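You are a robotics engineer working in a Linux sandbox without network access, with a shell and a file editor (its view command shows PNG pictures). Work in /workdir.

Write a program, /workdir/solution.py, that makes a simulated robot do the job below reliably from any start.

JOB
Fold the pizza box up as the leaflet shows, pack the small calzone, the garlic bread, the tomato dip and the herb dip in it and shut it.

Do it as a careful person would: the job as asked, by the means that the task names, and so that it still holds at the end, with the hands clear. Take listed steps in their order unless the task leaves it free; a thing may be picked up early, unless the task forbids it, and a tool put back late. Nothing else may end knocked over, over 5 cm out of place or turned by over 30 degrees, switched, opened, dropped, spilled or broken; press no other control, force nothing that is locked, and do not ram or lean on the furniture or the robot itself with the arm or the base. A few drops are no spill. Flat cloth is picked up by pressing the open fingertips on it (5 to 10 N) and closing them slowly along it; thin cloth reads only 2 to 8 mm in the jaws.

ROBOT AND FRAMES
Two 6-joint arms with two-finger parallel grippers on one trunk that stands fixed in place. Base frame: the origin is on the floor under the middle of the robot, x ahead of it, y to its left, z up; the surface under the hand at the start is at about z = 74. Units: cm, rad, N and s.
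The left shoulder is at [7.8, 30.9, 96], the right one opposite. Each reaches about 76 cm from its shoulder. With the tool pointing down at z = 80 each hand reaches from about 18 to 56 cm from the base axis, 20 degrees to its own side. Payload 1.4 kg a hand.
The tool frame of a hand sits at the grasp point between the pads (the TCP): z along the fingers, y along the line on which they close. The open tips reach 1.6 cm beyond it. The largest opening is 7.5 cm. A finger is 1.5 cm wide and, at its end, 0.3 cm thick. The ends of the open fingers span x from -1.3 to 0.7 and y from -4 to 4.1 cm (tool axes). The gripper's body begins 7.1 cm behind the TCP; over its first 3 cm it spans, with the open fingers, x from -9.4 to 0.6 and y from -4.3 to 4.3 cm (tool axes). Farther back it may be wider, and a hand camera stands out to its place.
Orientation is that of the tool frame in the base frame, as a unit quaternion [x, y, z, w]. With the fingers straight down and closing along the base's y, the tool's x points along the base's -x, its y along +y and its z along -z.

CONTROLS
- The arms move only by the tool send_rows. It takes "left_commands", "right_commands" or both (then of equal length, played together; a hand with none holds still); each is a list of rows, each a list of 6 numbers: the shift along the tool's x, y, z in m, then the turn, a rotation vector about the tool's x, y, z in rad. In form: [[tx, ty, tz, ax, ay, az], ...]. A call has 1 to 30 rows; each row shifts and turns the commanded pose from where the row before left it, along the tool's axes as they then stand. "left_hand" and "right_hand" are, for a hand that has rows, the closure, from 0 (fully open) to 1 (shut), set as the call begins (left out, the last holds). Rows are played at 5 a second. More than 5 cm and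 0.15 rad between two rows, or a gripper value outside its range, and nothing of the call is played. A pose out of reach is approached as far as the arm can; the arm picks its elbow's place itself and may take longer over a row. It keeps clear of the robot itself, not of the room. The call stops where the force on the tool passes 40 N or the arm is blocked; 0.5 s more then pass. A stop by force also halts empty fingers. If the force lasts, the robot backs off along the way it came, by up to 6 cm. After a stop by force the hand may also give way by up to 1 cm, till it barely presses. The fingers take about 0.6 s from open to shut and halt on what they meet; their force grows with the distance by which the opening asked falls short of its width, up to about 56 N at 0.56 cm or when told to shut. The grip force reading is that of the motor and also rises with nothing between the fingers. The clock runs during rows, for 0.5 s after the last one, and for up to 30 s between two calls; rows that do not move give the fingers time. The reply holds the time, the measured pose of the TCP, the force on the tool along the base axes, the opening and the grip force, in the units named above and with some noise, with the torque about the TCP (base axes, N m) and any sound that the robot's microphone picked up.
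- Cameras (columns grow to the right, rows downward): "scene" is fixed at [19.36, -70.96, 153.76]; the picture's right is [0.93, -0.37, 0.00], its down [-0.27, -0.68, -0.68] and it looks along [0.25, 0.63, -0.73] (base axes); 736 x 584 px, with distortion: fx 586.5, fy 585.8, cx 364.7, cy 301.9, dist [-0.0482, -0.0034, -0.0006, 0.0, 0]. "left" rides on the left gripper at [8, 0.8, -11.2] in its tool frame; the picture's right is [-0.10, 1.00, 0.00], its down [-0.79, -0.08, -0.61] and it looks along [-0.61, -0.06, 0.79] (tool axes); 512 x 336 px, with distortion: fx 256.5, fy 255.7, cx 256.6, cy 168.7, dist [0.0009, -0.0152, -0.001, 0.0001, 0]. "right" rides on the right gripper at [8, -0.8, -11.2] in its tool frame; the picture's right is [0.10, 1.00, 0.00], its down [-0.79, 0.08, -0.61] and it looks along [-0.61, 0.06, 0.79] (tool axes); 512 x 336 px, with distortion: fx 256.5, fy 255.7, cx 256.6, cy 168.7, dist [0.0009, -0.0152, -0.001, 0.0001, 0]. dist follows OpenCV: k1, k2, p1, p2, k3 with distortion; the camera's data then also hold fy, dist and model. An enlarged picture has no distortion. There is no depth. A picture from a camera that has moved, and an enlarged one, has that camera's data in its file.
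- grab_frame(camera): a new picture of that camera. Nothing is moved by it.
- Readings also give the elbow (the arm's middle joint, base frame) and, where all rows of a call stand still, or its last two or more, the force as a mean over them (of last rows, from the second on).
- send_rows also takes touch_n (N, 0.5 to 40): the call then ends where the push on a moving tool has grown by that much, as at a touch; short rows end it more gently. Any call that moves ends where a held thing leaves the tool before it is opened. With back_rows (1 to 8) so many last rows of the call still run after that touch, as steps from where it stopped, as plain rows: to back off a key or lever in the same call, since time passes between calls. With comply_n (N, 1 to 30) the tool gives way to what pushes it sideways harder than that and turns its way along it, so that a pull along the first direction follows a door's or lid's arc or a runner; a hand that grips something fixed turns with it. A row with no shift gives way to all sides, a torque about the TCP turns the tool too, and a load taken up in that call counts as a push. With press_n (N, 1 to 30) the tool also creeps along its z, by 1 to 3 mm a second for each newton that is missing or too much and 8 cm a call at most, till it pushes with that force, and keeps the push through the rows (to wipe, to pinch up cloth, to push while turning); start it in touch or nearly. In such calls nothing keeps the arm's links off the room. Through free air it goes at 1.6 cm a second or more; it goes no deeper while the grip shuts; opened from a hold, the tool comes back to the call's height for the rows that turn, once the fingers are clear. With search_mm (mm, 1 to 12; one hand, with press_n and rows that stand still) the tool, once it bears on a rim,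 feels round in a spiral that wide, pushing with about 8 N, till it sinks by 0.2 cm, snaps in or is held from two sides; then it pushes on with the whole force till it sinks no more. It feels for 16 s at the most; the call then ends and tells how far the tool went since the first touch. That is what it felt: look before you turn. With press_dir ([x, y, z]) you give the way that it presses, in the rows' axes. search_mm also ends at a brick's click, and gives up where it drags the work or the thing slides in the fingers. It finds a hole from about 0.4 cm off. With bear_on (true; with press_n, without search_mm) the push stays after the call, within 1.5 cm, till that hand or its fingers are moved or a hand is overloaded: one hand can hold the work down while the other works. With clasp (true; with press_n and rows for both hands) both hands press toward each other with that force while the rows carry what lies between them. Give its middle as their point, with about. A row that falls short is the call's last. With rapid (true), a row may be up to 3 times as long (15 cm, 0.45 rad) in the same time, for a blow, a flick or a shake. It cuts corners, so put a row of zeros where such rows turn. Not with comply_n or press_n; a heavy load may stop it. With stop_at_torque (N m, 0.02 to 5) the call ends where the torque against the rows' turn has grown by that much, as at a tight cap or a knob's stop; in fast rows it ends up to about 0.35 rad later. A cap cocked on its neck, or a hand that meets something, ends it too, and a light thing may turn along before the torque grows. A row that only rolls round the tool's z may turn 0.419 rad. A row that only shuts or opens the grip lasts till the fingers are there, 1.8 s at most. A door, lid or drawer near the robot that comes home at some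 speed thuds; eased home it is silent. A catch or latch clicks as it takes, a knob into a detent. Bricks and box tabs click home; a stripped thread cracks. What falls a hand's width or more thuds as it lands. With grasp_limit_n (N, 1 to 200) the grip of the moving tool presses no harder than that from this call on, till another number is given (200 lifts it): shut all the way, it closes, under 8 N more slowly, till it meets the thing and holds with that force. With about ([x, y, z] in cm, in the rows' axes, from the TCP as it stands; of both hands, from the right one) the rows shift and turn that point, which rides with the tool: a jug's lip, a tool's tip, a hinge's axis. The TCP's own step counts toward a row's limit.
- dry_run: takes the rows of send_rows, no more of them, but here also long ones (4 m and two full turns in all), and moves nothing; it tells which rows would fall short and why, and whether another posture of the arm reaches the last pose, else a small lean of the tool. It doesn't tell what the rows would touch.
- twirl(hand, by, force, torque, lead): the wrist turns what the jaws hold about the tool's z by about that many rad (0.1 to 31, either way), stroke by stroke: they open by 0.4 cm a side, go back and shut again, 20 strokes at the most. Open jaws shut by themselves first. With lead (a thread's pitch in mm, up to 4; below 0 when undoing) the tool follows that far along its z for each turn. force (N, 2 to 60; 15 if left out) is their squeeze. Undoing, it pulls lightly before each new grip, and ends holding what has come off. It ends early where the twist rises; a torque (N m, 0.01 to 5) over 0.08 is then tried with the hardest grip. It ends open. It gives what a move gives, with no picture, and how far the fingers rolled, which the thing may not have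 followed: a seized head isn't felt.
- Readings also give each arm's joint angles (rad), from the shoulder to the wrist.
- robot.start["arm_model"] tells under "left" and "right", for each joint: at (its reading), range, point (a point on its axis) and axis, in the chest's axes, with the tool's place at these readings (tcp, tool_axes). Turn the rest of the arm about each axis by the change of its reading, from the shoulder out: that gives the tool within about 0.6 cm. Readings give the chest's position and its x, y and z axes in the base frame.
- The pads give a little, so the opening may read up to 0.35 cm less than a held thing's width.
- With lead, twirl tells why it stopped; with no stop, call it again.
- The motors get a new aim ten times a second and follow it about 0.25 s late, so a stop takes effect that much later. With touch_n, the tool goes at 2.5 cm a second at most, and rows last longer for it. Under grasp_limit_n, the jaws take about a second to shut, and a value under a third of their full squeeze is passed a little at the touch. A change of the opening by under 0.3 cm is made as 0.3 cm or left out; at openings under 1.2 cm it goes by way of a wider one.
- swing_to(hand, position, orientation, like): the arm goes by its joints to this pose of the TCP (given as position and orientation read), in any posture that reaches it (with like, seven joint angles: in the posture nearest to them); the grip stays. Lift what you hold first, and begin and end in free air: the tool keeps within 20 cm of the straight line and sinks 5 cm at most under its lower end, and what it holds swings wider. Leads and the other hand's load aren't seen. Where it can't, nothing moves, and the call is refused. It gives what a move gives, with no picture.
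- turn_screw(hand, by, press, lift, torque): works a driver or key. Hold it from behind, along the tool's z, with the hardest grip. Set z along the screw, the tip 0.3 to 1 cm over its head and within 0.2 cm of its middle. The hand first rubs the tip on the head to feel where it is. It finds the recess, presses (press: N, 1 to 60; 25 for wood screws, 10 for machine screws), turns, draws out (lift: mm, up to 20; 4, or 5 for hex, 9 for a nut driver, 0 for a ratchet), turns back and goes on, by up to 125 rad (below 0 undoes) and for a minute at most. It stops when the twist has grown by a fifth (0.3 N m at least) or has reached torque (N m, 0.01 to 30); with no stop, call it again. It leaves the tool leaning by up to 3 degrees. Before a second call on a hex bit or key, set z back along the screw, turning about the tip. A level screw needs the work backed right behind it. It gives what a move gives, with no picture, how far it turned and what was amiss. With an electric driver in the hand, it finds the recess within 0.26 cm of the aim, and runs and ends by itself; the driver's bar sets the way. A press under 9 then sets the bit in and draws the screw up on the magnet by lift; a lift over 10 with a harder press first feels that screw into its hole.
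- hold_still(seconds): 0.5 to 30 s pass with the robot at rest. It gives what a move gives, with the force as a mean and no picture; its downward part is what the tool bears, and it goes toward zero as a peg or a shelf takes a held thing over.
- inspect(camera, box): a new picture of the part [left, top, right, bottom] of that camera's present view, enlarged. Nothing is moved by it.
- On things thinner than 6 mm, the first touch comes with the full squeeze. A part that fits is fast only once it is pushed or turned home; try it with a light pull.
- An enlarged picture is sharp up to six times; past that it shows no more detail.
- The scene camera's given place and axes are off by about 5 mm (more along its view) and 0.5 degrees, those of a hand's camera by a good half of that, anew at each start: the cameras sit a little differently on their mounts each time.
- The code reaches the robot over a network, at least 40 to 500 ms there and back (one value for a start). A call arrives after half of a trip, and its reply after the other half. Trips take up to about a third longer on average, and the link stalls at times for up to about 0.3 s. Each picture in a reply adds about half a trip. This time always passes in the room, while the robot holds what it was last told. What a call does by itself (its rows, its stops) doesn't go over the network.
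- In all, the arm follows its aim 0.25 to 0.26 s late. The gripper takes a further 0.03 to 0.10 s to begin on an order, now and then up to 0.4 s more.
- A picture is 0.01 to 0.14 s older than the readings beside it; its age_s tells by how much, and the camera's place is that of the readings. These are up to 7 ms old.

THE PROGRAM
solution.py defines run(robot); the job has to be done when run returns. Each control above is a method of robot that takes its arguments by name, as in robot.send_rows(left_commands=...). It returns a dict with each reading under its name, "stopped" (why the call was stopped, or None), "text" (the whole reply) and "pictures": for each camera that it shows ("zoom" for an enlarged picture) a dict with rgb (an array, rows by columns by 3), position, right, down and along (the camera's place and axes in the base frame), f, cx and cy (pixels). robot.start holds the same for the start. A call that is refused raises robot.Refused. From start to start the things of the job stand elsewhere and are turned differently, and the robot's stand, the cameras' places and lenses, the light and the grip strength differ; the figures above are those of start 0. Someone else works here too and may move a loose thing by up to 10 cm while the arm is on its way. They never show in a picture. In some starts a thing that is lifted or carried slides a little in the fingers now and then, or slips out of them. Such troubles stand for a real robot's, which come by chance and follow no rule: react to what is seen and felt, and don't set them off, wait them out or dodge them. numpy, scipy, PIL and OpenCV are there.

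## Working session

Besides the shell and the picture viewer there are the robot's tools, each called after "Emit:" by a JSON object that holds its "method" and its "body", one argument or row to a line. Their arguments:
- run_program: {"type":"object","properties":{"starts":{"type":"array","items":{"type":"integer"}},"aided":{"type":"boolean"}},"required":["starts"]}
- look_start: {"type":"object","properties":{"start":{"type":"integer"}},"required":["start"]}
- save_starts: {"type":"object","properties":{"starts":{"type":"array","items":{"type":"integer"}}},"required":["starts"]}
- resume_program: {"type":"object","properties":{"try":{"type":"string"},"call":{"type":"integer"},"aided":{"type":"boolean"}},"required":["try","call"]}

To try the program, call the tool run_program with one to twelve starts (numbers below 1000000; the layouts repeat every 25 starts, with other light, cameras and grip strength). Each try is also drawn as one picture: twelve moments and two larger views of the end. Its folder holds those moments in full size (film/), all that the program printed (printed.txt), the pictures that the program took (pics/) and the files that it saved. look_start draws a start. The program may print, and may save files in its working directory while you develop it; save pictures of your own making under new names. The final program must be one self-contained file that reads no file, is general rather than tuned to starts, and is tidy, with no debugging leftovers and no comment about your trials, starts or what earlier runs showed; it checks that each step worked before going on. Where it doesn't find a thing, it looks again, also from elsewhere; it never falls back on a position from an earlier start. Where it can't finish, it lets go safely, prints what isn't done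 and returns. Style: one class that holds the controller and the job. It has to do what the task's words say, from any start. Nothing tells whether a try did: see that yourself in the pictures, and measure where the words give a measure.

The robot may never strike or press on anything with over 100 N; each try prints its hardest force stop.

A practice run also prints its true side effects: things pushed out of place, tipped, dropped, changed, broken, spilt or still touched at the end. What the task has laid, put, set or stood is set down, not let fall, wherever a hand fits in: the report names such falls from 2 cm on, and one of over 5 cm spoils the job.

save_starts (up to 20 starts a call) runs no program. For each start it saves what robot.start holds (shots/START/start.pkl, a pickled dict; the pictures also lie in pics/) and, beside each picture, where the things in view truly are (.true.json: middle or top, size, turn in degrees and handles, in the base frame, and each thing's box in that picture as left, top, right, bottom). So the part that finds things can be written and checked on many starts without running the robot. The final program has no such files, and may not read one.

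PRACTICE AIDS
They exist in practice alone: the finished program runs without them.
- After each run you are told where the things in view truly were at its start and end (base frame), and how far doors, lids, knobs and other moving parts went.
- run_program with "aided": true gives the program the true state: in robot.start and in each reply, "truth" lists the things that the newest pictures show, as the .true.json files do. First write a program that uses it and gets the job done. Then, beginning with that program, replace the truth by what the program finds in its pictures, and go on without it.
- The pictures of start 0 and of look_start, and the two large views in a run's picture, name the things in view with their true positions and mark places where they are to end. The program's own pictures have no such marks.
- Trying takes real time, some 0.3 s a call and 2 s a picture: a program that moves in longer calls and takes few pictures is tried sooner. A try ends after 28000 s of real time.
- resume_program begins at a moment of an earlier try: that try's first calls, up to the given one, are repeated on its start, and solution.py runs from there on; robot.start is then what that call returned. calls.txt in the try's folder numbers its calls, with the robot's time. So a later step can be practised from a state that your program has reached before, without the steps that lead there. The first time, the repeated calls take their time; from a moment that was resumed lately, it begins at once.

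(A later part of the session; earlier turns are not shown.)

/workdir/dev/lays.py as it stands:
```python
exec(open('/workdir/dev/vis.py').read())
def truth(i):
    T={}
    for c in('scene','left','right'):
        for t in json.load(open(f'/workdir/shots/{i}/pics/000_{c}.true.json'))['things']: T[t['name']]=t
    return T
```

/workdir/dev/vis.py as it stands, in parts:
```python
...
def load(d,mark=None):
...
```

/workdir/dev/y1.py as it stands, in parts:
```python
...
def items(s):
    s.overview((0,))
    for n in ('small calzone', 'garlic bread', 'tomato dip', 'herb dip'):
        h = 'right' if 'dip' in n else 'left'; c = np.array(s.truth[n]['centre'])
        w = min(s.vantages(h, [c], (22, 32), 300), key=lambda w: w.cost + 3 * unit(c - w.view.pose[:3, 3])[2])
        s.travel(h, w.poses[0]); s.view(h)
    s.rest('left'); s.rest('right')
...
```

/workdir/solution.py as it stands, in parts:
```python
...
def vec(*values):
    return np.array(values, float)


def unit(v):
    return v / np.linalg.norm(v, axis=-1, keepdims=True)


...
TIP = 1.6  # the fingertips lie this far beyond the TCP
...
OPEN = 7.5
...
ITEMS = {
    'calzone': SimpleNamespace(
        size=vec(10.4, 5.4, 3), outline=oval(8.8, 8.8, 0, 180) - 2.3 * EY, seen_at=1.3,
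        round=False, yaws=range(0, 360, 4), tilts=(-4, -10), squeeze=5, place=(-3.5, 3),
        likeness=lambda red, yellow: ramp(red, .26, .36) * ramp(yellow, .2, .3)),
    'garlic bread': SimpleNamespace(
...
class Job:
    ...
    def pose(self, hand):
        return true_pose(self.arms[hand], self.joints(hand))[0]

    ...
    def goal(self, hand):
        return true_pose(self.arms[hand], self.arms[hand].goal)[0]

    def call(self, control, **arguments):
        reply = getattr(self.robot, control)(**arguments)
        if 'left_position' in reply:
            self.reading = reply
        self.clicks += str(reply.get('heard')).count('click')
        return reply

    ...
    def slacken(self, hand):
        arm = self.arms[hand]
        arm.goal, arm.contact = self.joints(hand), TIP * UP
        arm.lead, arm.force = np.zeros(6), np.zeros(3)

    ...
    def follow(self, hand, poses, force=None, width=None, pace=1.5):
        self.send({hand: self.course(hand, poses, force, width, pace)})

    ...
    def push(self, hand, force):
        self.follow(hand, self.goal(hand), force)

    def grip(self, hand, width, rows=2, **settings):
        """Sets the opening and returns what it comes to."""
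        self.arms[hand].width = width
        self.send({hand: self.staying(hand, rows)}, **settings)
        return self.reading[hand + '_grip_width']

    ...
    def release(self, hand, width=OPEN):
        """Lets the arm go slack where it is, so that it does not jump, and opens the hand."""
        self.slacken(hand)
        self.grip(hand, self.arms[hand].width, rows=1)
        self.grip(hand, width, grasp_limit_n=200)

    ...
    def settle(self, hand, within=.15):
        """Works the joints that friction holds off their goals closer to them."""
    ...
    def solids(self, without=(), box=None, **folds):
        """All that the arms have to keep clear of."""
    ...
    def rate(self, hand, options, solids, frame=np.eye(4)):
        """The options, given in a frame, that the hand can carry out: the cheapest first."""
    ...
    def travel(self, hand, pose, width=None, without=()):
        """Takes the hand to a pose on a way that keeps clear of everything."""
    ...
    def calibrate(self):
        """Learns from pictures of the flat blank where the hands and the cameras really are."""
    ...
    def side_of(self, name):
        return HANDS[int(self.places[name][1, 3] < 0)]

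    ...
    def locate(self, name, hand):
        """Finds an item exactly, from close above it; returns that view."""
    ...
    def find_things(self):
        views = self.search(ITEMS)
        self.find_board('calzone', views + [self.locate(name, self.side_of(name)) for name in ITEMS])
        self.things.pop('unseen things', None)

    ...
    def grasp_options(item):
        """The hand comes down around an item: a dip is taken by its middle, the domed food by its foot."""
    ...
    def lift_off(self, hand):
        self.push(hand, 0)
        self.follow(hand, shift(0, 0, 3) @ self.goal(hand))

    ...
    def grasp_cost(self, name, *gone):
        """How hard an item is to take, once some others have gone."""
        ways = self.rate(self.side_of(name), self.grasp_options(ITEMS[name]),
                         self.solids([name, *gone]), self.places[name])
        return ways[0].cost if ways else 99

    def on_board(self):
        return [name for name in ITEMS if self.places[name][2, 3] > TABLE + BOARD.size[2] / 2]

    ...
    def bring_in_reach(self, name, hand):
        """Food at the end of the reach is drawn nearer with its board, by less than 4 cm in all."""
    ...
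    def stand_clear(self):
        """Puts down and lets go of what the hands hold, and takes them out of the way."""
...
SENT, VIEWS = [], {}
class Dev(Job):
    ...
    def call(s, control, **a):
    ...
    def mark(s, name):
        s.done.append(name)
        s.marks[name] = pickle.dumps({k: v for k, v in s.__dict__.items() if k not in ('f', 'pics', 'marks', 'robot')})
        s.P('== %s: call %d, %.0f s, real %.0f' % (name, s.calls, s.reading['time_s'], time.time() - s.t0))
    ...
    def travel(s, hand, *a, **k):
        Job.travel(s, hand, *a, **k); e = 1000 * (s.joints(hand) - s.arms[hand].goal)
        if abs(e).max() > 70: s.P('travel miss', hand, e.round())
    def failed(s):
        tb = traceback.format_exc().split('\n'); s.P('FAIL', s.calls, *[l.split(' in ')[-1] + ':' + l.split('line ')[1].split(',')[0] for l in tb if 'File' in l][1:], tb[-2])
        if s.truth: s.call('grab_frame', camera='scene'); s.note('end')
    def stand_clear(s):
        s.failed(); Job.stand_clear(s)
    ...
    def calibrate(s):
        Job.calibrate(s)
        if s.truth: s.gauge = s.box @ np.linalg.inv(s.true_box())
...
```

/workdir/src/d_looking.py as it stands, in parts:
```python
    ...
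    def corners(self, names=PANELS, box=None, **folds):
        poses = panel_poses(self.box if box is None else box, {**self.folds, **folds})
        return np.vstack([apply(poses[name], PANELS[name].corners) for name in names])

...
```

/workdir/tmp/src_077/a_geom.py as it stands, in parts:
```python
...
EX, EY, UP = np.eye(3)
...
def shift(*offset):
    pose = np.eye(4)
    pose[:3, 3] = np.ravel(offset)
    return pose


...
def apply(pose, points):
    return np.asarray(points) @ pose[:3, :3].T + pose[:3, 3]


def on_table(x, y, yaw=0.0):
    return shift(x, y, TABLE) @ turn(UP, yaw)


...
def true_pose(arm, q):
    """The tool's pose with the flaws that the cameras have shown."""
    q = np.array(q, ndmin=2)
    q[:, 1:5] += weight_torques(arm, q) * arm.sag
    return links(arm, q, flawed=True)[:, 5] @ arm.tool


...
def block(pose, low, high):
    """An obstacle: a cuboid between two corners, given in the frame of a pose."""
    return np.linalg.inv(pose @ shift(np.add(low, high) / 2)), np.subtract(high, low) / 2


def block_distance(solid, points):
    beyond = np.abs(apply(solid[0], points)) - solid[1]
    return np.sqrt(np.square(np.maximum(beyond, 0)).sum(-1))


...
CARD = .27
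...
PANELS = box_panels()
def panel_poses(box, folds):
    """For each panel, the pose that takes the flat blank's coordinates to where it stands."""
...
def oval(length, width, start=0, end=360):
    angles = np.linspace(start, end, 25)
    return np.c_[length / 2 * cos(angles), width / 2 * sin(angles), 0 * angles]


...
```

```bash
cd /workdir && export OMP_NUM_THREADS=1; cat > tmp/carry.py <<'E'
import sys;A=sys.argv[1:];sys.argv=sys.argv[:1]
exec(open('/workdir/dev/lays.py').read())
import glob
d=glob.glob('/workdir/runs/'+A[0])[0];g,call=map(int,A[1:3])
M=pickle.load(open(d+'/marks.pkl','rb'));m=pickle.loads(M['fold_flap']);arm=m['arms']['left'];G=m['gauge']
print({k:round(v) for k,v in m['folds'].items()})
P=pickle.load(open(d+'/pics.pkl','rb'))
t=[p for p in P if p[0]<g][-1][3]
print({k:v['now'] for k,v in t.items() if 'now' in v})
t2=[p for p in P if p[0]>call][2][3]
print({k:v['now'] for k,v in t2.items() if 'now' in v}, t2['calzone'])
e=t['calzone'];C=G@shift(0,0,1)@on_table(*e['centre'][:2],e['yaw'])
S=pickle.load(open(d+'/sent.pkl','rb'))
s0=[s for s in S if s[0]==g and s[1]=='left'][0]
rel=np.linalg.inv(true_pose(arm,s0[8])[0])@C
s=[s for s in S if s[0]==call and s[1]=='left'][-1]
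T=true_pose(arm,s[3])
folds={**m['folds'],**{k:v['now'] for k,v in t.items() if 'now' in v and k in m['folds']}}
poses=panel_poses(m['box'],folds)
sol={n:block(poses[n],p.corners.min(0)-CARD/2*UP,p.corners.max(0)+CARD/2*UP) for n,p in PANELS.items()}
sol['leaflet']=m['things']['leaflet']
pts=np.vstack([oval(10.4,10.8,0,180)-2.7*EY])
for k,Tk in enumerate(T):
    w=apply(Tk@rel,pts)
    gaps={n:block_distance(b,w).min() for n,b in sol.items()}
    n=min(gaps,key=gaps.get)
    print(k+1,(Tk@rel)[:3,3].round(1),'up',(Tk@rel)[:3,2].round(2),n,'%.1f'%gaps[n], s[3][k].round(2))
E
python3 tmp/carry.py 077_start110 1171 1177
```

```text
{'front': 90, 'top': 85, 'inner': 94, 'back': 5, 'lid': 18, 'flap': 57, 'left side': 88, 'left front ear': 86, 'left back ear': 94, 'left wing': 86, 'right side': 89, 'right front ear': 99, 'right back ear': 93, 'right wing': 89}
{'left front ear': 89.6, 'front': 89.4, 'top': 88.6, 'inner': 90.6, 'left side': 89.2, 'right front ear': 89.6, 'right side': 89.2, 'left back ear': 95.0, 'back': 5.4, 'right back ear': 93.1, 'left wing': 88.6, 'flap': 57.2, 'lid': 17.1, 'right wing': 89.1}
{'left front ear': 89.6, 'front': 89.4, 'top': 88.6, 'inner': 90.6, 'left side': 89.2, 'right front ear': 89.6, 'right side': 89.2, 'left back ear': 94.9, 'back': 0.4, 'right back ear': 99.6, 'left wing': 88.6, 'flap': 57.2, 'lid': 13.7, 'right wing': 89.1} {'name': 'small calzone', 'centre': [46.9, 3.0, 75.7], 'size': [10.4, 5.4, 3.0], 'yaw': -160.0, 'tilt': 172, 'foot_top_z': [73.4, 78.0], 't': 1188}
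1 [62.1 41.2 78.5] up [-0.04 -0.01  1.  ] leaflet 9.4 [-0.2   1.01  1.04  0.64  1.33 -0.92]
2 [61.9 40.1 78.5] up [-0.04 -0.02  1.  ] leaflet 8.6 [-0.18  0.99  1.07  0.63  1.35 -0.91]
3 [61.8 38.8 78.4] up [-0.03 -0.02  1.  ] leaflet 7.6 [-0.15  0.98  1.1   0.62  1.35 -0.9 ]
4 [61.6 37.5 78.4] up [-0.03 -0.02  1.  ] leaflet 6.8 [-0.13  0.97  1.12  0.61  1.35 -0.9 ]
5 [61.5 36.2 78.4] up [-0.03 -0.02  1.  ] leaflet 6.1 [-0.11  0.96  1.14  0.6   1.36 -0.89]
6 [61.3 34.9 78.3] up [-0.02 -0.02  1.  ] leaflet 5.6 [-0.08  0.95  1.16  0.59  1.36 -0.88]
7 [61.1 33.6 78.3] up [-0.02 -0.02  1.  ] leaflet 5.5 [-0.06  0.94  1.18  0.59  1.36 -0.88]
8 [61.  32.3 78.3] up [-0.02 -0.01  1.  ] leaflet 5.4 [-0.03  0.93  1.19  0.58  1.36 -0.87]
9 [60.8 31.1 78.2] up [-0.01 -0.01  1.  ] leaflet 5.3 [-0.01  0.92  1.21  0.58  1.37 -0.86]
10 [60.6 29.8 78.2] up [-0.01 -0.01  1.  ] leaflet 5.3 [ 0.01  0.92  1.22  0.58  1.37 -0.86]
11 [60.3 28.6 78.2] up [-0.01 -0.01  1.  ] leaflet 5.3 [ 0.04  0.91  1.23  0.57  1.37 -0.85]
12 [60.1 27.3 78.2] up [-0.01 -0.01  1.  ] leaflet 5.3 [ 0.06  0.91  1.24  0.57  1.37 -0.84]
13 [59.8 26.1 78.1] up [-0.   -0.01  1.  ] leaflet 5.3 [ 0.08  0.9   1.25  0.57  1.38 -0.84]
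14 [59.6 24.8 78.1] up [ 0.   -0.01  1.  ] leaflet 5.3 [ 0.11  0.9   1.26  0.56  1.38 -0.83]
15 [59.  22.4 78.1] up [ 0.01 -0.02  1.  ] leaflet 5.4 [ 0.16  0.89  1.27  0.56  1.39 -0.81]
16 [58.3 20.1 78. ] up [ 0.01 -0.02  1.  ] leaflet 5.6 [ 0.2   0.88  1.28  0.56  1.39 -0.8 ]
17 [56.8 19.1 78. ] up [ 0.06 -0.03  1.  ] leaflet 6.7 [ 0.23  0.87  1.29  0.61  1.39 -0.79]
18 [56.3 18.  78.4] up [ 0.06 -0.03  1.  ] leaflet 7.0 [ 0.25  0.86  1.29  0.62  1.39 -0.79]
19 [56.9 16.6 80.2] up [ 0.03 -0.02  1.  ] leaflet 7.3 [ 0.27  0.85  1.25  0.65  1.4  -0.78]
20 [56.4 15.5 81. ] up [ 0.03 -0.02  1.  ] right wing 7.0 [ 0.3   0.83  1.24  0.67  1.4  -0.77]
21 [55.9 14.4 81.8] up [ 0.04 -0.03  1.  ] right wing 6.4 [ 0.32  0.82  1.23  0.69  1.4  -0.77]
22 [55.3 13.3 82.7] up [ 0.04 -0.03  1.  ] right wing 5.7 [ 0.34  0.8   1.22  0.72  1.4  -0.76]
23 [54.7 12.2 83.5] up [ 0.04 -0.03  1.  ] right wing 5.1 [ 0.37  0.79  1.22  0.75  1.4  -0.75]
24 [54.1 11.2 84.3] up [ 0.04 -0.03  1.  ] right wing 4.8 [ 0.39  0.78  1.2   0.77  1.41 -0.75]
25 [53.4 10.2 85.1] up [ 0.05 -0.03  1.  ] right wing 4.7 [ 0.41  0.76  1.19  0.8   1.41 -0.74]
26 [52.8  9.1 85.9] up [ 0.05 -0.03  1.  ] right wing 5.0 [ 0.44  0.75  1.18  0.83  1.41 -0.73]
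27 [52.   8.2 85.9] up [ 0.05 -0.04  1.  ] right wing 4.7 [ 0.46  0.74  1.19  0.83  1.41 -0.73]
28 [51.6  7.  86.5] up [ 0.05 -0.04  1.  ] right wing 5.3 [ 0.49  0.74  1.18  0.84  1.42 -0.72]
29 [50.3  5.  85.3] up [ 0.04 -0.03  1.  ] right wing 4.4 [ 0.54  0.73  1.24  0.78  1.42 -0.7 ]
30 [49.5  4.  85.1] up [ 0.05 -0.04  1.  ] right wing 4.3 [ 0.56  0.73  1.25  0.77  1.42 -0.69]
31 [48.7  3.  85. ] up [ 0.05 -0.04  1.  ] right wing 4.3 [ 0.59  0.73  1.26  0.77  1.42 -0.69]
32 [47.9  2.1 84.8] up [ 0.05 -0.04  1.  ] right wing 4.3 [ 0.61  0.72  1.27  0.76  1.43 -0.68]
33 [47.1  1.1 84.6] up [ 0.05 -0.04  1.  ] right wing 4.4 [ 0.64  0.72  1.27  0.76  1.43 -0.67]
34 [46.2  0.2 84.5] up [ 0.06 -0.05  1.  ] right wing 4.5 [ 0.66  0.72  1.28  0.75  1.43 -0.66]
35 [45.4 -0.8 84.3] up [ 0.06 -0.05  1.  ] right wing 4.7 [ 0.69  0.72  1.29  0.75  1.43 -0.65]
36 [44.5 -1.7 84.2] up [ 0.06 -0.05  1.  ] right side 4.8 [ 0.71  0.72  1.29  0.75  1.44 -0.64]
37 [43.5 -2.5 83.5] up [ 0.07 -0.06  1.  ] right side 4.3 [ 0.74  0.73  1.3   0.74  1.44 -0.63]
38 [42.5 -3.3 82.7] up [ 0.08 -0.07  0.99] right side 4.2 [ 0.77  0.75  1.3   0.74  1.44 -0.62]
39 [41.2 -3.8 80.8] up [ 0.11 -0.1   0.99] right back ear 4.2 [ 0.79  0.78  1.3   0.74  1.44 -0.61]
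40 [40.3 -4.7 80.5] up [ 0.11 -0.11  0.99] left back ear 3.4 [ 0.82  0.79  1.3   0.74  1.45 -0.6 ]
41 [39.9 -6.1 81. ] up [ 0.1  -0.1   0.99] right back ear 3.0 [ 0.84  0.79  1.28  0.74  1.45 -0.59]
42 [39.1 -7.2 81.2] up [ 0.09 -0.09  0.99] right back ear 3.2 [ 0.87  0.8   1.26  0.74  1.45 -0.58]
43 [37.9 -7.8 81. ] up [ 0.1  -0.11  0.99] left back ear 3.2 [ 0.9   0.81  1.25  0.76  1.45 -0.57]
44 [36.7 -8.3 80.8] up [ 0.11 -0.13  0.99] left back ear 2.8 [ 0.92  0.81  1.24  0.78  1.46 -0.57]
45 [35.7 -9.1 80.6] up [ 0.11 -0.13  0.98] left back ear 2.8 [ 0.95  0.82  1.23  0.79  1.46 -0.56]
46 [35.7 -9.2 80.6] up [ 0.11 -0.13  0.99] left back ear 2.8 [ 0.95  0.82  1.23  0.79  1.46 -0.56]
47 [35.7 -9.2 80.6] up [ 0.11 -0.13  0.99] left back ear 2.8 [ 0.95  0.82  1.23  0.79  1.46 -0.56]
```

```bash
cd /workdir && export OMP_NUM_THREADS=1; python3 tmp/carry.py 077_start109 1459 1469 | awk 'NR<=3 || NR>28'
```

```text
{'front': 89, 'top': 86, 'inner': 94, 'back': 6, 'lid': 13, 'flap': 58, 'left side': 88, 'left front ear': 95, 'left back ear': 87, 'left wing': 84, 'right side': 89, 'right front ear': 97, 'right back ear': 95, 'right wing': 91}
{'left front ear': 89.6, 'left side': 89.2, 'front': 89.4, 'top': 87.9, 'inner': 91.3, 'left back ear': 87.5, 'flap': 58.0, 'back': 5.8, 'right front ear': 89.6, 'right side': 89.2, 'lid': 12.5, 'right wing': 89.0, 'left wing': 88.5, 'right back ear': 94.8}
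{'left front ear': 89.6, 'left side': 89.2, 'front': 89.4, 'top': 87.9, 'inner': 91.3, 'left back ear': 87.5, 'flap': 58.0, 'back': 5.7, 'right front ear': 89.6, 'right side': 89.2, 'lid': 12.5, 'right wing': 89.0, 'left wing': 88.5, 'right back ear': 94.8} {'name': 'small calzone', 'centre': [54.2, -0.1, 75.4], 'size': [10.4, 5.4, 3.0], 'yaw': 69.0, 'tilt': 172, 'foot_top_z': [73.1, 77.7], 't': 1484}
26 [60.7  7.4 83.7] up [ 0.01 -0.01  1.  ] right wing 9.2 [ 0.36  0.91  1.11  0.47  1.52 -0.15]
27 [60.   6.4 83.7] up [ 0.01 -0.01  1.  ] right wing 8.7 [ 0.38  0.9   1.13  0.47  1.5  -0.19]
28 [59.2  5.5 83.6] up [ 0.01 -0.02  1.  ] right wing 8.1 [ 0.39  0.89  1.15  0.46  1.47 -0.22]
29 [58.4  4.5 83.6] up [ 0.01 -0.02  1.  ] right wing 7.6 [ 0.41  0.88  1.17  0.46  1.44 -0.26]
30 [57.6  3.6 83.6] up [ 0.01 -0.02  1.  ] right wing 7.0 [ 0.42  0.87  1.19  0.46  1.42 -0.3 ]
31 [56.7  2.8 83.5] up [ 0.01 -0.03  1.  ] right wing 6.5 [ 0.44  0.85  1.22  0.45  1.39 -0.33]
32 [55.7  2.  83.5] up [ 0.01 -0.03  1.  ] right wing 6.0 [ 0.46  0.84  1.24  0.45  1.37 -0.37]
33 [54.7  1.1 83.5] up [ 0.01 -0.03  1.  ] right side 5.4 [ 0.47  0.83  1.27  0.45  1.34 -0.4 ]
34 [53.6  0.4 83.4] up [ 0.01 -0.04  1.  ] right side 4.7 [ 0.49  0.81  1.29  0.45  1.32 -0.44]
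35 [52.6 -0.4 83.4] up [ 0.   -0.04  1.  ] right side 4.4 [ 0.51  0.8   1.31  0.45  1.3  -0.48]
36 [51.1 -0.9 83.1] up [ 0.02 -0.05  1.  ] right side 4.0 [ 0.52  0.78  1.34  0.47  1.28 -0.51]
37 [49.6 -1.4 83. ] up [ 0.03 -0.07  1.  ] right side 3.8 [ 0.54  0.77  1.36  0.49  1.25 -0.55]
38 [48.3 -2.  82.9] up [ 0.03 -0.07  1.  ] right side 3.6 [ 0.56  0.76  1.38  0.5   1.23 -0.59]
39 [47.1 -2.7 82.8] up [ 0.02 -0.08  1.  ] right side 3.5 [ 0.58  0.74  1.41  0.5   1.22 -0.62]
40 [45.8 -3.3 82.8] up [ 0.02 -0.08  1.  ] right side 3.4 [ 0.6   0.73  1.43  0.51  1.2  -0.66]
41 [44.5 -4.  82.8] up [ 0.02 -0.08  1.  ] right side 3.4 [ 0.62  0.72  1.45  0.51  1.18 -0.7 ]
42 [43.3 -4.6 82.7] up [ 0.01 -0.08  1.  ] right side 3.8 [ 0.65  0.7   1.47  0.52  1.16 -0.73]
43 [41.9 -5.2 82.7] up [ 0.01 -0.09  1.  ] right side 4.7 [ 0.67  0.69  1.49  0.53  1.15 -0.77]
44 [40.6 -5.8 82.7] up [ 0.   -0.09  1.  ] right back ear 4.8 [ 0.69  0.68  1.5   0.54  1.13 -0.8 ]
45 [39.3 -6.4 82.6] up [-0.   -0.09  1.  ] left back ear 4.7 [ 0.72  0.67  1.52  0.55  1.12 -0.84]
46 [37.9 -7.  82.6] up [-0.01 -0.09  1.  ] left back ear 4.4 [ 0.74  0.66  1.53  0.56  1.11 -0.87]
47 [36.6 -7.6 82.6] up [-0.02 -0.09  1.  ] left back ear 4.3 [ 0.77  0.66  1.54  0.58  1.09 -0.91]
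48 [35.2 -8.1 82.6] up [-0.02 -0.09  1.  ] left side 4.2 [ 0.79  0.65  1.55  0.59  1.08 -0.94]
49 [35.3 -8.2 82.6] up [-0.02 -0.09  1.  ] left side 4.2 [ 0.79  0.65  1.55  0.59  1.09 -0.93]
50 [35.3 -8.2 82.6] up [-0.02 -0.09  1.  ] left side 4.2 [ 0.79  0.65  1.55  0.59  1.09 -0.93]
```

```bash
cd /workdir && cat dev/x11.py; cat dev/build.py; export OMP_NUM_THREADS=1; sed "s/calzone/garlic bread/g" tmp/cz.py > tmp/gb.py; python3 tmp/gb.py 077_start110 1262 1282 | cut -c1-200; grep -n "def dip" -A6 src/a_geom.py; sed -n '/def stand_clear/,$p' src/f_steps.py
```

```text
def run(robot):
    s = Dev(robot); ITEMS['calzone'].seen_at = 1.3
    try:
        s.calibrate(); s.find_things(); s.mark('calibrate'); s.mark('find_things')
        h = s.side_of('calzone'); arm = s.arms[h]; sh = arm.point[0]
        s.move_item('garlic bread', h, s.box @ shift(0, 24, CARD) @ turn(UP, yaw_of(s.places['garlic bread']) - yaw_of(s.box)))
        home = s.places['calzone'].copy(); home[:2, 3] = s.places['board'][:2, 3]
        far = apart(s.places['calzone'], shift(sh)) > 53
        if far: home[:2, 3] = s.places['calzone'][:2, 3] + (0 if apart(s.places['calzone'], shift(sh)) < 59 else home[:2, 3] - s.places['calzone'][:2, 3])
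        want = 45 if far else 0
        C = [(0, 0, t, z) for z in (0, .5) for t in (0, -10, 10)] + [(0, 0, 0, 1), (0, 0, -20, 0), (0, 0, 20, 0), (0, 0, 5, 0)]
        C += [(a, y, t, 0) for a, y in ((1.5, 0), (1.5, 20), (2.5, 0), (2.5, 22), (3.1, 30)) for t in (0, -10, 8)]
        def wf(): return '%.2f/%.1f' % (s.reading[h + '_grip_width'], s.reading[h + '_finger_force'])
        P = s.P
        for along, yaw, tilt, z in C:
            try:
                s.P = lambda *a: P(*a) if a[0] == '!!' and 0 else None
                s.locate('calzone', h); pl = s.places['calzone']; sg = np.sign(pl[:3, 0] @ (sh - pl[:3, 3]))
                mid = -2.6 + np.sqrt(5.2 ** 2 - (along + 1.9 * sin(yaw)) ** 2) / 2
                opts = []
                for lean, roll in itertools.product(range(-48, 49, 4), (0, 180)):
                    pose = turn(UP, -sg * yaw) @ finger_pose(0, tilt, lean, roll)
                    low = min((apply(pose, (x, 0, TIP)) for x in (-.5, .5)), key=lambda p: p[2]) * min(1, abs(lean) / 12)
                    pose = shift(sg * along - low[0], mid - low[1], .55 * abs(sin(lean)) + 3 * abs(sin(tilt))) @ pose
                    opts.append(option([shift(0, 0, 4) @ pose, pose], OPEN, (abs(lean) - want) ** 2 / 50, lean=lean, roll=roll))
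                ways = s.rate(h, opts, s.solids(['calzone']), pl)
                if not ways: P((along, yaw, tilt, z), 'no way', pl[:3, 3], yaw_of(pl)); continue
                way = ways[0]; out = [(along, yaw, tilt, z), 'lean %.0f fl%.0f' % (np.degrees(np.arcsin(way.poses[1][2, 0])), pl[2, 3] - TABLE)]
                s.travel(h, way.poses[0], OPEN); s.follow(h, shift(0, 0, .9) @ way.poses[1], pace=1); s.settle(h, .25)
                s.follow(h, way.poses[1], width=6.2, pace=.4); z0 = s.pose(h)[2, 3] - way.poses[1][2, 3]
                s.push(h, -4 * UP); z1 = s.pose(h)[2, 3] - way.poses[1][2, 3]; f1 = s.reading[h + '_wrist_force'][2]
                arm.goal, arm.force, arm.trim = s.joints(h), np.zeros(3), np.zeros(6); s.grip(h, 6.2, rows=1)
                if z: s.follow(h, shift(0, 0, z) @ s.goal(h)); s.settle(h, .1)
                z2 = s.pose(h)[2, 3] - way.poses[1][2, 3]
                out += ['z %.2f %.2f(%.0fN) %.2f(%.0fN)' % (z0, z1, f1, z2, s.reading[h + '_wrist_force'][2])]
                s.grip(h, 4.5, rows=8, grasp_limit_n=8); out.append(wf())
                s.grip(h, 2.8, rows=8, grasp_limit_n=6); out.append(wf())
                s.call('grab_frame', camera=h); out.append('#%d' % s.calls); g = s.goal(h)
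                up = shift(0, 0, 2) @ g
                s.follow(h, up); out += ['up', wf()]
                d = unit(pl[:3, 0] * sg) * 5
                s.follow(h, [shift(d) @ up, up, shift(d) @ up, up], pace=2.5); out += ['mv', wf()]
                s.wait(6); out += ['6s', wf()]
                if s.reading[h + '_finger_force'] > 1.5:
                    back = shift((home - pl)[:3, 3]) @ turn(UP, np.clip((yaw_of(home) - yaw_of(pl) + sg * yaw + 180) % 360 - 180, -15, 15), pl[:3, 3])
                    try: s.follow(h, back @ up); g = back @ g; s.set_place('calzone', back @ pl)
                    except RuntimeError: out.append('noback')
                    s.follow(h, shift(0, 0, .2) @ g, pace=.7); out.append(wf())
                s.release(h); s.follow(h, shift(0, 0, 5) @ g)
                P(*out)
            except (RuntimeError, robot.Refused) as e:
                P((along, yaw, tilt, z), 'ERR', e); Job.stand_clear(s)
        s.P = P
    except Exception:
        s.__dict__.pop('P', None); s.failed(); s.P('CRASH')
    finally:
        for n, o in (('views', VIEWS), ('sent', SENT), ('marks', s.marks), ('pics', s.pics)): pickle.dump(o, open(n + '.pkl', 'wb'))
# usage: build.py LASTSTEP [rundir-prefix mark]...
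import sys,glob,pickle,base64,zlib
src=''.join(open(f).read() for f in sorted(glob.glob('/workdir/src/[a-y]_*.py')))
state=[]
for r,mark in zip(sys.argv[2::2],sys.argv[3::2]):
    d=sorted(glob.glob('/workdir/runs/%s*'%r))[0];m=pickle.loads(pickle.load(open(d+'/marks.pkl','rb'))[mark])
    m['reading']={k:v for k,v in m['reading'].items() if k not in('pictures','truth')}
    state.append(base64.b64encode(zlib.compress(pickle.dumps(m))).decode());print(d.split('/')[-1],'call',m['calls'])
open('/workdir/solution.py','w').write(src+'\nLAST=%r\n'%sys.argv[1]+open('/workdir/dev/dev.py').read()+'\nSTATE=%r\n'%state)
1251 {'centre': [51.9, 50.7, 76.2], 'size': [10.4, 4.5, 2.4], 'yaw': 139.0, 'tilt': 0, 'foot_top_z': [75.0, 77.4]} [51.3 51.2]
1263 ['close_on', 'follow'] [0.1 0.3 1.2] y [-0.07 -0.98 -0.18] z [-0.63  0.18 -0.75] F [1. 0. 1.] 7.47
1265 ['settle', 'grip'] [0.  0.2 1.4] y [-0.07 -0.98 -0.18] z [-0.63  0.18 -0.75] F [ 1.  1. -1.] 7.47
1267 ['settle', 'grip'] [-0.   0.1  1.6] y [-0.07 -0.98 -0.18] z [-0.63  0.18 -0.75] F [ 3.  2. -1.] 7.47
1269 ['close_on', 'follow'] [0.1 0.2 1. ] y [-0.07 -0.98 -0.18] z [-0.63  0.18 -0.75] F [-1. -1.  2.] 5.39
1271 ['push', 'follow'] [0.1 0.2 0.9] y [-0.07 -0.98 -0.18] z [-0.63  0.18 -0.75] F [-1. -0.  6.] 5.36
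1273 ['push', 'follow'] [-0.1  0.3  1. ] y [-0.07 -0.98 -0.18] z [-0.63  0.18 -0.75] F [-2. -2.  2.] 5.39
1277 ['send', 'send'] [0.2 0.3 0.9] y [-0.07 -0.98 -0.18] z [-0.62  0.18 -0.76] F [-1. -0.  1.] 3.63
1277 ['close_on', 'grip'] [0.2 0.3 0.9] y [-0.07 -0.98 -0.18] z [-0.62  0.18 -0.76] F [-1. -0.  1.] 3.63
1279 ['close_on', 'grip'] [0.2 0.2 0.9] y [-0.07 -0.98 -0.18] z [-0.62  0.18 -0.76] F [1. 0. 2.] 3.22
1281 ['move_item', 'follow'] [-0.1 -0.1  8.5] y [-0.07 -0.98 -0.16] z [-0.63  0.17 -0.76] F [ 2.  2. -1.] 3.22
395:def dip(place, likeness):
396-    return SimpleNamespace(
397-        size=vec(4.8, 4.8, 2.9), outline=np.vstack([oval(4.7, 4.7), oval(3.9, 3.9)]), seen_at=2.9,
398-        round=True, yaws=[0], tilts=[0], squeeze=5.5, place=place, likeness=likeness)
399-
400-
401-# An item is known by an outline, at a height, with a likeness in log(red/green) and log(green/blue).
    def stand_clear(self):
        """Puts down and lets go of what the hands hold, and takes them out of the way."""
        for hand in sorted(HANDS, key=lambda hand: hand == self.holder):
            moves = [functools.partial(self.release, hand, min(OPEN, self.reading[hand + '_grip_width'] + 3.5)),
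                     functools.partial(self.back_off, hand, 6), functools.partial(self.lift_off, hand),
                     functools.partial(self.rest, hand)]
            if hand == self.holder:
                moves.insert(0, functools.partial(self.follow, hand, self.held_at, 0))
            for move in moves:
                with contextlib.suppress(RuntimeError, self.robot.Refused):
                    move()
        self.holder = None

    def steps(self):
        """What is to be done, how, and which creases that may leave at any angle."""
        return [('find the box', self.calibrate, None),
                ('find the food', self.find_things, None),
                ('make room', self.make_room, None),
                ('crease the sides', self.start_sides, ('front', *SIDES)),
                ('raise the sides and fold the front ears in', self.raise_sides, ('front', *SIDES, *FRONT[3:])),
                ('fold the back ears in', self.fold_back_ears, ('front', *BACK_EARS)),
                ('roll the front wall', self.roll_front, FRONT[:3]),
                ('square the back ears', self.set_back_ears, BACK_EARS),
                ('raise the lid and fold its wings in', self.fold_wings, LID),
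                ('fold the flap in', self.fold_flap, LID[:3]),
                *[('pack the ' + name, functools.partial(self.pack, name), ()) for name in ITEMS],
                ('shut the box', self.shut, LID[:3])]

    def attempt(self, what, step, creases):
        """Tries a step up to three times, each time from what the cameras then show."""
        for again in range(3):
            self.variety = 1.5 * again
            try:
                if again and creases is not None:
                    self.look(HANDS[again % 2], *creases)
                step()
                return True
            except (RuntimeError, self.robot.Refused) as trouble:
                print('Could not %s: %s.' % (what, trouble))
                self.stand_clear()
        return False

    def run(self):
        steps = self.steps()
        while steps and self.attempt(*steps[0]):
            steps.pop(0)
        print('Not done: %s.' % ', '.join(step[0] for step in steps) if steps else 'The box is packed and shut.')
```

```bash
cd /workdir
cat > dev/x14.py <<'E'

def run(robot):
    s = Dev(robot)
    try:
        s.calibrate(); s.find_things(); s.mark('calibrate'); s.mark('find_things')
        h = s.side_of('calzone'); arm = s.arms[h]; sh = arm.point[0]
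        F = lambda: s.reading[h + '_finger_force']
        def wf(): return '%.2f/%.1f' % (s.reading[h + '_grip_width'], F())
        P = s.P; s.P = lambda *a: P(*a) if a[0] == '!!' else None
        def rel(name):
            s.call('grab_frame', camera=h); t = s.truth[name]
            if t['t'] != s.calls: return '?'
            p = apply(np.linalg.inv(s.pose(h)) @ s.gauge, vec(*t['centre']))
            return '[%.1f %.1f %.1f t%d]' % (*p, t['tilt'])
        def squeeze(width, newtons, out):
            for _ in range(9):
                s.grip(h, width, rows=3); out.append('%.2f:%s' % (width, wf()))
                missing = newtons - F()
                if missing < .4: return
                step = min(missing / 14, .4)
                if step < .32: s.grip(h, width + .35, rows=2); out.append('(%s)' % wf())
                width -= step
        for name, newtons in [('calzone', 6), ('garlic bread', 5), ('calzone', 4), ('calzone', 6), ('calzone', 4), ('calzone', 6), ('garlic bread', 4), ('calzone', 6.8), ('calzone', 3)]:
            try:
                item = ITEMS[name]; size = item.size[1]
                if s.grasp_cost(name, *ITEMS) > 4.2 and name in s.on_board(): s.bring_in_reach(name, h)
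                s.locate(name, h); pl = s.places[name]
                ways = s.rate(h, s.grasp_options(item), s.solids([name]), pl)
                if not ways: P(name, 'no way'); continue
                way = ways[0]; grasp = way.poses[1]; G = np.linalg.inv(pl) @ grasp
                out = [name[0], newtons, 'cost %.1f along %.1f lean %.0f yaw %.0f' % (way.cost, apply(G, TIP * UP)[0], np.degrees(np.arcsin(G[2, 0])), np.degrees(np.arcsin(G[0, 1])))]
                s.travel(h, way.poses[0], OPEN); s.follow(h, shift(0, 0, .9) @ grasp, pace=1); s.settle(h, .25)
                s.follow(h, grasp, width=size + .9, pace=.4); s.push(h, -4 * UP); s.slacken(h); s.push(h, -3 * UP)
                s.grip(h, size + .3); out.append(wf())
                squeeze(size - .25, newtons, out)
                P(*out); out = ['    ', rel(name), wf()]; g = s.goal(h)
                up = shift(0, 0, 2) @ g
                s.follow(h, up, 0, pace=2.5); out += ['up', wf(), rel(name)]
                d = unit((sh - pl[:3, 3]) * (1, 1, 0)); a = np.cross(UP, d)
                for k, off in enumerate((2 * UP + 4 * d, 2 * UP + 8 * d + 12 * a * np.sign(sh[1]), 8 * UP + 12 * d + 25 * a * np.sign(sh[1]), 3 * UP + 12 * d + 35 * a * np.sign(sh[1]), 2 * UP + 4 * d, 0 * UP)):
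                    s.follow(h, shift(off) @ up, pace=2.5); out.append(wf())
                    if k in (2, 5): out.append(rel(name))
                    if F() < 1: break
                if F() > 1: s.follow(h, shift(0, 0, .2) @ g, pace=.7)
                s.release(h); s.lift_off(h)
                P(*out)
            except (RuntimeError, robot.Refused) as e:
                P(name, 'ERR', e); Job.stand_clear(s)
        s.P = P
    except Exception:
        s.__dict__.pop('P', None); s.failed(); s.P('CRASH')
    finally:
        for n, o in (('views', VIEWS), ('sent', SENT), ('marks', s.marks), ('pics', s.pics)): pickle.dump(o, open(n + '.pkl', 'wb'))
E
python3 dev/build.py shut && cat dev/x14.py >> solution.py && python3 -c "import ast;ast.parse(open('solution.py').read())" && df -h /workdir | tail -1
```

```text
/dev/vda        252G   21G   61G  26% /
```

Emit:
{"method": "run_program", "body": {
  "starts": [109,110,93,96],
  "aided": true
}}

```text
start 109: the program ran to its end; ended at 788 s after 687 calls; force stops 0; side effects: pz calzone broken; pz bread was dropped, not set down; garlic bread was let fall 9 cm into its place; picture: runs/078_start109/film.png
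truly, at the start (base frame, cm): pizza box middle [44.6, -3.1, 74.1], turned 24.0 degrees; small calzone middle [64.8, 44.2, 76.5], turned -100.0 degrees; pizza box inside top [44.5, -3.0, 74.3], turned 24.0 degrees; garlic bread middle [62.5, 31.2, 76.2], turned -100.0 degrees; tomato dip middle [58.7, -36.8, 75.5], turned 29.0 degrees; herb dip middle [43.4, -39.8, 75.5], turned -109.0 degrees; pizza box left front ear middle [38.8, -19.7, 74.1], turned to -0.0 degrees (shut 90.0, open 0.0); pizza box left side middle [33.5, -8.1, 74.1], turned to 0.0 degrees (shut 90.0, open 0.0); pizza box front wall middle [49.8, -14.6, 74.1], turned to -0.0 degrees (shut 90.0, open 0.0); pizza box wall top middle [50.9, -17.2, 74.1], turned to -0.0 degrees (shut 90.0, open 0.0); pizza box inner wall middle [52.1, -19.7, 74.1], turned to 0.0 degrees (shut 90.0, open 0.0); pizza box left back ear middle [28.4, 3.3, 74.1], turned to 0.0 degrees (shut 90.0, open 0.0); pizza box lid flap middle [29.6, 30.0, 74.1], turned to 0.0 degrees (shut 90.0, open 0.0); pizza box back wall middle [39.4, 8.4, 74.1], turned to -0.0 degrees (shut 90.0, open 0.0); pizza box right front ear middle [60.9, -9.7, 74.1], turned to -0.0 degrees (shut 90.0, open 0.0); pizza box right side middle [55.6, 1.9, 74.1], turned to 0.0 degrees (shut 90.0, open 0.0)
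truly, at the end (base frame, cm): pizza box middle [44.6, -3.1, 74.1], turned 24.0 degrees; small calzone middle [49.7, 32.4, 75.4], turned -100.0 degrees; pizza box inside top [44.5, -3.0, 74.3], turned 24.0 degrees; garlic bread middle [47.2, 5.0, 75.5], turned -107.0 degrees; tomato dip middle [58.7, -36.8, 75.5], turned 29.0 degrees; herb dip middle [43.4, -39.8, 75.5], turned -109.0 degrees; pizza box lid flap middle [29.6, 30.0, 74.1], turned to 0.0 degrees (shut 90.0, open 0.0); pizza box left front ear middle [38.8, -19.7, 74.2], turned to -0.0 degrees (shut 90.0, open 0.0); pizza box lid middle [34.4, 19.4, 74.1], turned to 0.0 degrees (shut 90.0, open 0.0); pizza box right lid wing middle [44.4, 24.3, 74.1], turned to 0.0 degrees (shut 90.0, open 0.0); pizza box left lid wing middle [24.1, 15.1, 74.1], turned to -0.0 degrees (shut 90.0, open 0.0); pizza box inner wall middle [52.1, -19.7, 74.1], turned to 0.0 degrees (shut 90.0, open 0.0); pizza box wall top middle [50.9, -17.2, 74.1], turned to 0.0 degrees (shut 90.0, open 0.0); pizza box left side middle [33.5, -8.1, 74.2], turned to 0.0 degrees (shut 90.0, open 0.0); pizza box front wall middle [49.8, -14.6, 74.1], turned to -0.0 degrees (shut 90.0, open 0.0); pizza box back wall middle [39.4, 8.4, 74.1], turned to -0.0 degrees (shut 90.0, open 0.0)
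truly, parts that move: pizza box left front ear turns from 90 (shut) to 0 (open) degrees: -0 at the start, -0 to -0 on the way, -0 at the end; pizza box left side turns from 90 (shut) to 0 (open) degrees: 0 at the start, 0 to 0 on the way, 0 at the end; pizza box front wall turns from 90 (shut) to 0 (open) degrees: -0 at the start, -0 to -0 on the way, -0 at the end; pizza box wall top turns from 90 (shut) to 0 (open) degrees: -0 at the start, -0 to -0 on the way, 0 at the end; pizza box inner wall turns from 90 (shut) to 0 (open) degrees: 0 at the start, 0 to 0 on the way, 0 at the end; pizza box left back ear turns from 90 (shut) to 0 (open) degrees: 0 at the start, 0 to 0 on the way, 0 at the end; pizza box lid flap turns from 90 (shut) to 0 (open) degrees: 0 at the start, 0 to 0 on the way, 0 at the end; pizza box back wall turns from 90 (shut) to 0 (open) degrees: -0 at the start, -0 to -0 on the way, -0 at the end

start 110: the program ran to its end; ended at 622 s after 688 calls; force stops 0; side effects: pz calzone broken; picture: runs/078_start110/film.png
truly, at the start (base frame, cm): pizza box middle [45.8, -5.3, 74.1], turned -13.0 degrees; small calzone middle [61.8, 41.9, 76.5], turned 139.0 degrees; pizza box inside top [45.9, -5.1, 74.3], turned -13.0 degrees; garlic bread middle [51.9, 50.7, 76.2], turned 139.0 degrees; tomato dip middle [36.9, -32.8, 75.5], turned 127.0 degrees; herb dip middle [54.3, -40.0, 75.5], turned -11.0 degrees; pizza box left front ear middle [31.1, -14.9, 74.1], turned to -0.0 degrees (shut 90.0, open 0.0); pizza box front wall middle [42.9, -17.6, 74.1], turned to -0.0 degrees (shut 90.0, open 0.0); pizza box wall top middle [42.2, -20.3, 74.1], turned to -0.0 degrees (shut 90.0, open 0.0); pizza box inner wall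 middle [41.6, -23.0, 74.1], turned to 0.0 degrees (shut 90.0, open 0.0); pizza box left side middle [34.0, -2.5, 74.1], turned to 0.0 degrees (shut 90.0, open 0.0); pizza box right front ear middle [54.6, -20.5, 74.1], turned to -0.0 degrees (shut 90.0, open 0.0); pizza box right side middle [57.6, -8.1, 74.1], turned to 0.0 degrees (shut 90.0, open 0.0); pizza box left back ear middle [37.0, 9.7, 74.1], turned to 0.0 degrees (shut 90.0, open 0.0); pizza box back wall middle [48.8, 7.0, 74.1], turned to -0.0 degrees (shut 90.0, open 0.0); pizza box right back ear middle [60.5, 4.1, 74.1], turned to 0.0 degrees (shut 90.0, open 0.0)
truly, at the end (base frame, cm): pizza box middle [45.8, -5.3, 74.1], turned -13.0 degrees; small calzone middle [53.4, 38.7, 75.0], turned 130.0 degrees; pizza box inside top [45.9, -5.2, 74.3], turned -13.0 degrees; garlic bread middle [48.6, 36.8, 75.4], turned 114.0 degrees; tomato dip middle [36.9, -32.8, 75.5], turned 127.0 degrees; herb dip middle [54.3, -40.0, 75.5], turned -11.0 degrees; pizza box left lid wing middle [40.8, 21.6, 74.2], turned to 0.0 degrees (shut 90.0, open 0.0); pizza box inner wall middle [41.6, -23.0, 74.1], turned to 0.0 degrees (shut 90.0, open 0.0); pizza box wall top middle [42.2, -20.3, 74.1], turned to -0.0 degrees (shut 90.0, open 0.0); pizza box left front ear middle [31.1, -14.9, 74.2], turned to 0.0 degrees (shut 90.0, open 0.0); pizza box front wall middle [42.9, -17.6, 74.1], turned to 0.0 degrees (shut 90.0, open 0.0); pizza box lid flap middle [54.3, 30.1, 74.1], turned to -0.0 degrees (shut 90.0, open 0.0); pizza box left back ear middle [37.0, 9.7, 74.2], turned to 0.0 degrees (shut 90.0, open 0.0); pizza box lid middle [51.6, 18.7, 74.2], turned to 0.0 degrees (shut 90.0, open 0.0); serving board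 middle [57.8, 46.0, 74.5], turned 43.0 degrees; pizza box right front ear middle [54.6, -20.5, 74.2], turned to 0.0 degrees (shut 90.0, open 0.0)
truly, parts that move: pizza box left front ear turns from 90 (shut) to 0 (open) degrees: -0 at the start, -0 to -0 on the way, 0 at the end; pizza box front wall turns from 90 (shut) to 0 (open) degrees: -0 at the start, -0 to -0 on the way, 0 at the end; pizza box wall top turns from 90 (shut) to 0 (open) degrees: -0 at the start, -0 to -0 on the way, -0 at the end; pizza box inner wall turns from 90 (shut) to 0 (open) degrees: 0 at the start, 0 to 0 on the way, 0 at the end; pizza box left side turns from 90 (shut) to 0 (open) degrees: 0 at the start, 0 to 0 on the way, 0 at the end; pizza box right front ear turns from 90 (shut) to 0 (open) degrees: -0 at the start, -0 to -0 on the way, 0 at the end; pizza box right side turns from 90 (shut) to 0 (open) degrees: 0 at the start, 0 to 0 on the way, -0 at the end; pizza box left back ear turns from 90 (shut) to 0 (open) degrees: 0 at the start, 0 to 0 on the way, 0 at the end

start 93: the program ran to its end; ended at 770 s after 679 calls; force stops 0; side effects: pz calzone broken; pz bread broken; picture: runs/078_start93/film.png
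truly, at the start (base frame, cm): pizza box middle [37.8, -19.1, 74.1], turned -7.0 degrees; small calzone middle [34.1, 45.1, 76.5], turned -73.0 degrees; pizza box inside top [37.8, -18.9, 74.3], turned -7.0 degrees; garlic bread middle [37.9, 32.5, 76.2], turned -73.0 degrees; tomato dip middle [29.8, -48.2, 75.5], turned 164.0 degrees; herb dip middle [53.4, -49.8, 75.5], turned -127.0 degrees; pizza box left lid wing middle [29.9, 7.2, 74.1], turned to 0.0 degrees (shut 90.0, open 0.0); pizza box left back ear middle [27.4, -5.1, 74.1], turned to 0.0 degrees (shut 90.0, open 0.0); pizza box left front ear middle [24.2, -30.2, 74.1], turned to -0.0 degrees (shut 90.0, open 0.0); pizza box front wall middle [36.2, -31.6, 74.1], turned to -0.0 degrees (shut 90.0, open 0.0); pizza box left side middle [25.8, -17.6, 74.1], turned to 0.0 degrees (shut 90.0, open 0.0); pizza box wall top middle [35.8, -34.4, 74.1], turned to -0.0 degrees (shut 90.0, open 0.0); pizza box lid middle [40.9, 5.4, 74.1], turned to 0.0 degrees (shut 90.0, open 0.0); pizza box inner wall middle [35.5, -37.1, 74.1], turned to 0.0 degrees (shut 90.0, open 0.0); pizza box back wall middle [39.4, -6.6, 74.1], turned to -0.0 degrees (shut 90.0, open 0.0); pizza box lid flap middle [42.4, 17.0, 74.1], turned to 0.0 degrees (shut 90.0, open 0.0)
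truly, at the end (base frame, cm): pizza box middle [37.8, -19.1, 74.1], turned -7.0 degrees; small calzone middle [26.9, 40.0, 75.5], turned -75.0 degrees; pizza box inside top [37.8, -18.9, 74.3], turned -7.0 degrees; garlic bread middle [24.6, 20.9, 75.8], turned -77.0 degrees; tomato dip middle [29.8, -48.2, 75.5], turned 164.0 degrees; herb dip middle [53.4, -49.8, 75.5], turned -127.0 degrees; serving board middle [36.1, 39.8, 74.5], turned -165.0 degrees; pizza box inner wall middle [35.5, -37.1, 74.1], turned to 0.0 degrees (shut 90.0, open 0.0); pizza box wall top middle [35.8, -34.4, 74.1], turned to -0.0 degrees (shut 90.0, open 0.0); pizza box left front ear middle [24.2, -30.2, 74.1], turned to -0.0 degrees (shut 90.0, open 0.0); pizza box front wall middle [36.2, -31.6, 74.1], turned to -0.0 degrees (shut 90.0, open 0.0); pizza box right front ear middle [48.2, -33.3, 74.1], turned to -0.0 degrees (shut 90.0, open 0.0); pizza box left side middle [25.8, -17.6, 74.1], turned to 0.0 degrees (shut 90.0, open 0.0); pizza box lid flap middle [42.4, 17.0, 74.1], turned to 0.0 degrees (shut 90.0, open 0.0); pizza box left lid wing middle [29.9, 7.2, 74.1], turned to 0.0 degrees (shut 90.0, open 0.0); pizza box right side middle [49.8, -20.6, 74.1], turned to 0.0 degrees (shut 90.0, open 0.0)
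truly, parts that move: pizza box left lid wing turns from 90 (shut) to 0 (open) degrees: 0 at the start, 0 to 0 on the way, 0 at the end; pizza box left back ear turns from 90 (shut) to 0 (open) degrees: 0 at the start, 0 to 0 on the way, 0 at the end; pizza box left front ear turns from 90 (shut) to 0 (open) degrees: -0 at the start, -0 to -0 on the way, -0 at the end; pizza box front wall turns from 90 (shut) to 0 (open) degrees: -0 at the start, -0 to -0 on the way, -0 at the end; pizza box left side turns from 90 (shut) to 0 (open) degrees: 0 at the start, 0 to 0 on the way, 0 at the end; pizza box wall top turns from 90 (shut) to 0 (open) degrees: -0 at the start, -0 to -0 on the way, -0 at the end; pizza box lid turns from 90 (shut) to 0 (open) degrees: 0 at the start, 0 to 0 on the way, 0 at the end; pizza box inner wall turns from 90 (shut) to 0 (open) degrees: 0 at the start, 0 to 0 on the way, 0 at the end

start 96: the program ran to its end; ended at 534 s after 572 calls; force stops 0; side effects: pz calzone broken; pz bread broken; picture: runs/078_start96/film.png
truly, at the start (base frame, cm): pizza box middle [39.2, 6.5, 74.1], turned 5.0 degrees; small calzone middle [74.6, 44.2, 76.5], turned -169.0 degrees; pizza box inside top [39.2, 6.6, 74.3], turned 5.0 degrees; garlic bread middle [61.6, 41.9, 76.2], turned -169.0 degrees; tomato dip middle [32.3, -22.7, 75.5], turned -67.0 degrees; herb dip middle [45.4, -30.6, 75.5], turned 39.0 degrees; pizza box left front ear middle [28.3, -7.3, 74.1], turned to -0.0 degrees (shut 90.0, open 0.0); pizza box lid flap middle [36.0, 42.7, 74.1], turned to 0.0 degrees (shut 90.0, open 0.0); pizza box left side middle [27.2, 5.4, 74.1], turned to 0.0 degrees (shut 90.0, open 0.0); pizza box front wall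 middle [40.4, -6.1, 74.1], turned to -0.0 degrees (shut 90.0, open 0.0); pizza box wall top middle [40.6, -8.9, 74.1], turned to -0.0 degrees (shut 90.0, open 0.0); pizza box inner wall middle [40.9, -11.6, 74.1], turned to 0.0 degrees (shut 90.0, open 0.0); pizza box left lid wing middle [25.9, 30.4, 74.1], turned to 0.0 degrees (shut 90.0, open 0.0); pizza box left back ear middle [26.1, 17.9, 74.1], turned to 0.0 degrees (shut 90.0, open 0.0); pizza box lid middle [37.1, 31.1, 74.1], turned to 0.0 degrees (shut 90.0, open 0.0); pizza box right front ear middle [52.4, -5.2, 74.1], turned to -0.0 degrees (shut 90.0, open 0.0)
truly, at the end (base frame, cm): pizza box middle [39.2, 6.5, 74.1], turned 5.0 degrees; small calzone middle [75.9, 34.7, 75.5], turned -155.0 degrees; pizza box inside top [39.2, 6.6, 74.3], turned 5.0 degrees; garlic bread middle [58.1, 42.2, 76.2], turned -166.0 degrees; tomato dip middle [32.3, -22.7, 75.5], turned -67.0 degrees; herb dip middle [45.4, -30.6, 75.5], turned 39.0 degrees; serving board middle [66.1, 43.0, 74.5], turned 102.0 degrees; pizza box right lid wing middle [48.1, 32.4, 74.1], turned to 0.0 degrees (shut 90.0, open 0.0); pizza box right back ear middle [50.2, 20.1, 74.1], turned to 0.0 degrees (shut 90.0, open 0.0); box leaflet middle [78.1, 8.3, 87.3], turned -101.0 degrees; pizza box right side middle [51.3, 7.5, 74.1], turned to 0.0 degrees (shut 90.0, open 0.0); pizza box lid middle [37.1, 31.1, 74.1], turned to 0.0 degrees (shut 90.0, open 0.0); pizza box back wall middle [38.1, 19.0, 74.1], turned to -0.0 degrees (shut 90.0, open 0.0); pizza box inner wall middle [40.9, -11.6, 74.1], turned to 0.0 degrees (shut 90.0, open 0.0); pizza box lid flap middle [36.0, 42.7, 74.1], turned to 0.0 degrees (shut 90.0, open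 0.0); pizza box left front ear middle [28.3, -7.3, 74.1], turned to -0.0 degrees (shut 90.0, open 0.0)
truly, parts that move: pizza box left front ear turns from 90 (shut) to 0 (open) degrees: -0 at the start, -0 to -0 on the way, -0 at the end; pizza box lid flap turns from 90 (shut) to 0 (open) degrees: 0 at the start, 0 to 0 on the way, 0 at the end; pizza box left side turns from 90 (shut) to 0 (open) degrees: 0 at the start, 0 to 0 on the way, 0 at the end; pizza box front wall turns from 90 (shut) to 0 (open) degrees: -0 at the start, -0 to -0 on the way, -0 at the end; pizza box wall top turns from 90 (shut) to 0 (open) degrees: -0 at the start, -0 to -0 on the way, -0 at the end; pizza box inner wall turns from 90 (shut) to 0 (open) degrees: 0 at the start, 0 to 0 on the way, 0 at the end; pizza box left lid wing turns from 90 (shut) to 0 (open) degrees: 0 at the start, 0 to 0 on the way, 0 at the end; pizza box left back ear turns from 90 (shut) to 0 (open) degrees: 0 at the start, 0 to 0 on the way, 0 at the end
```

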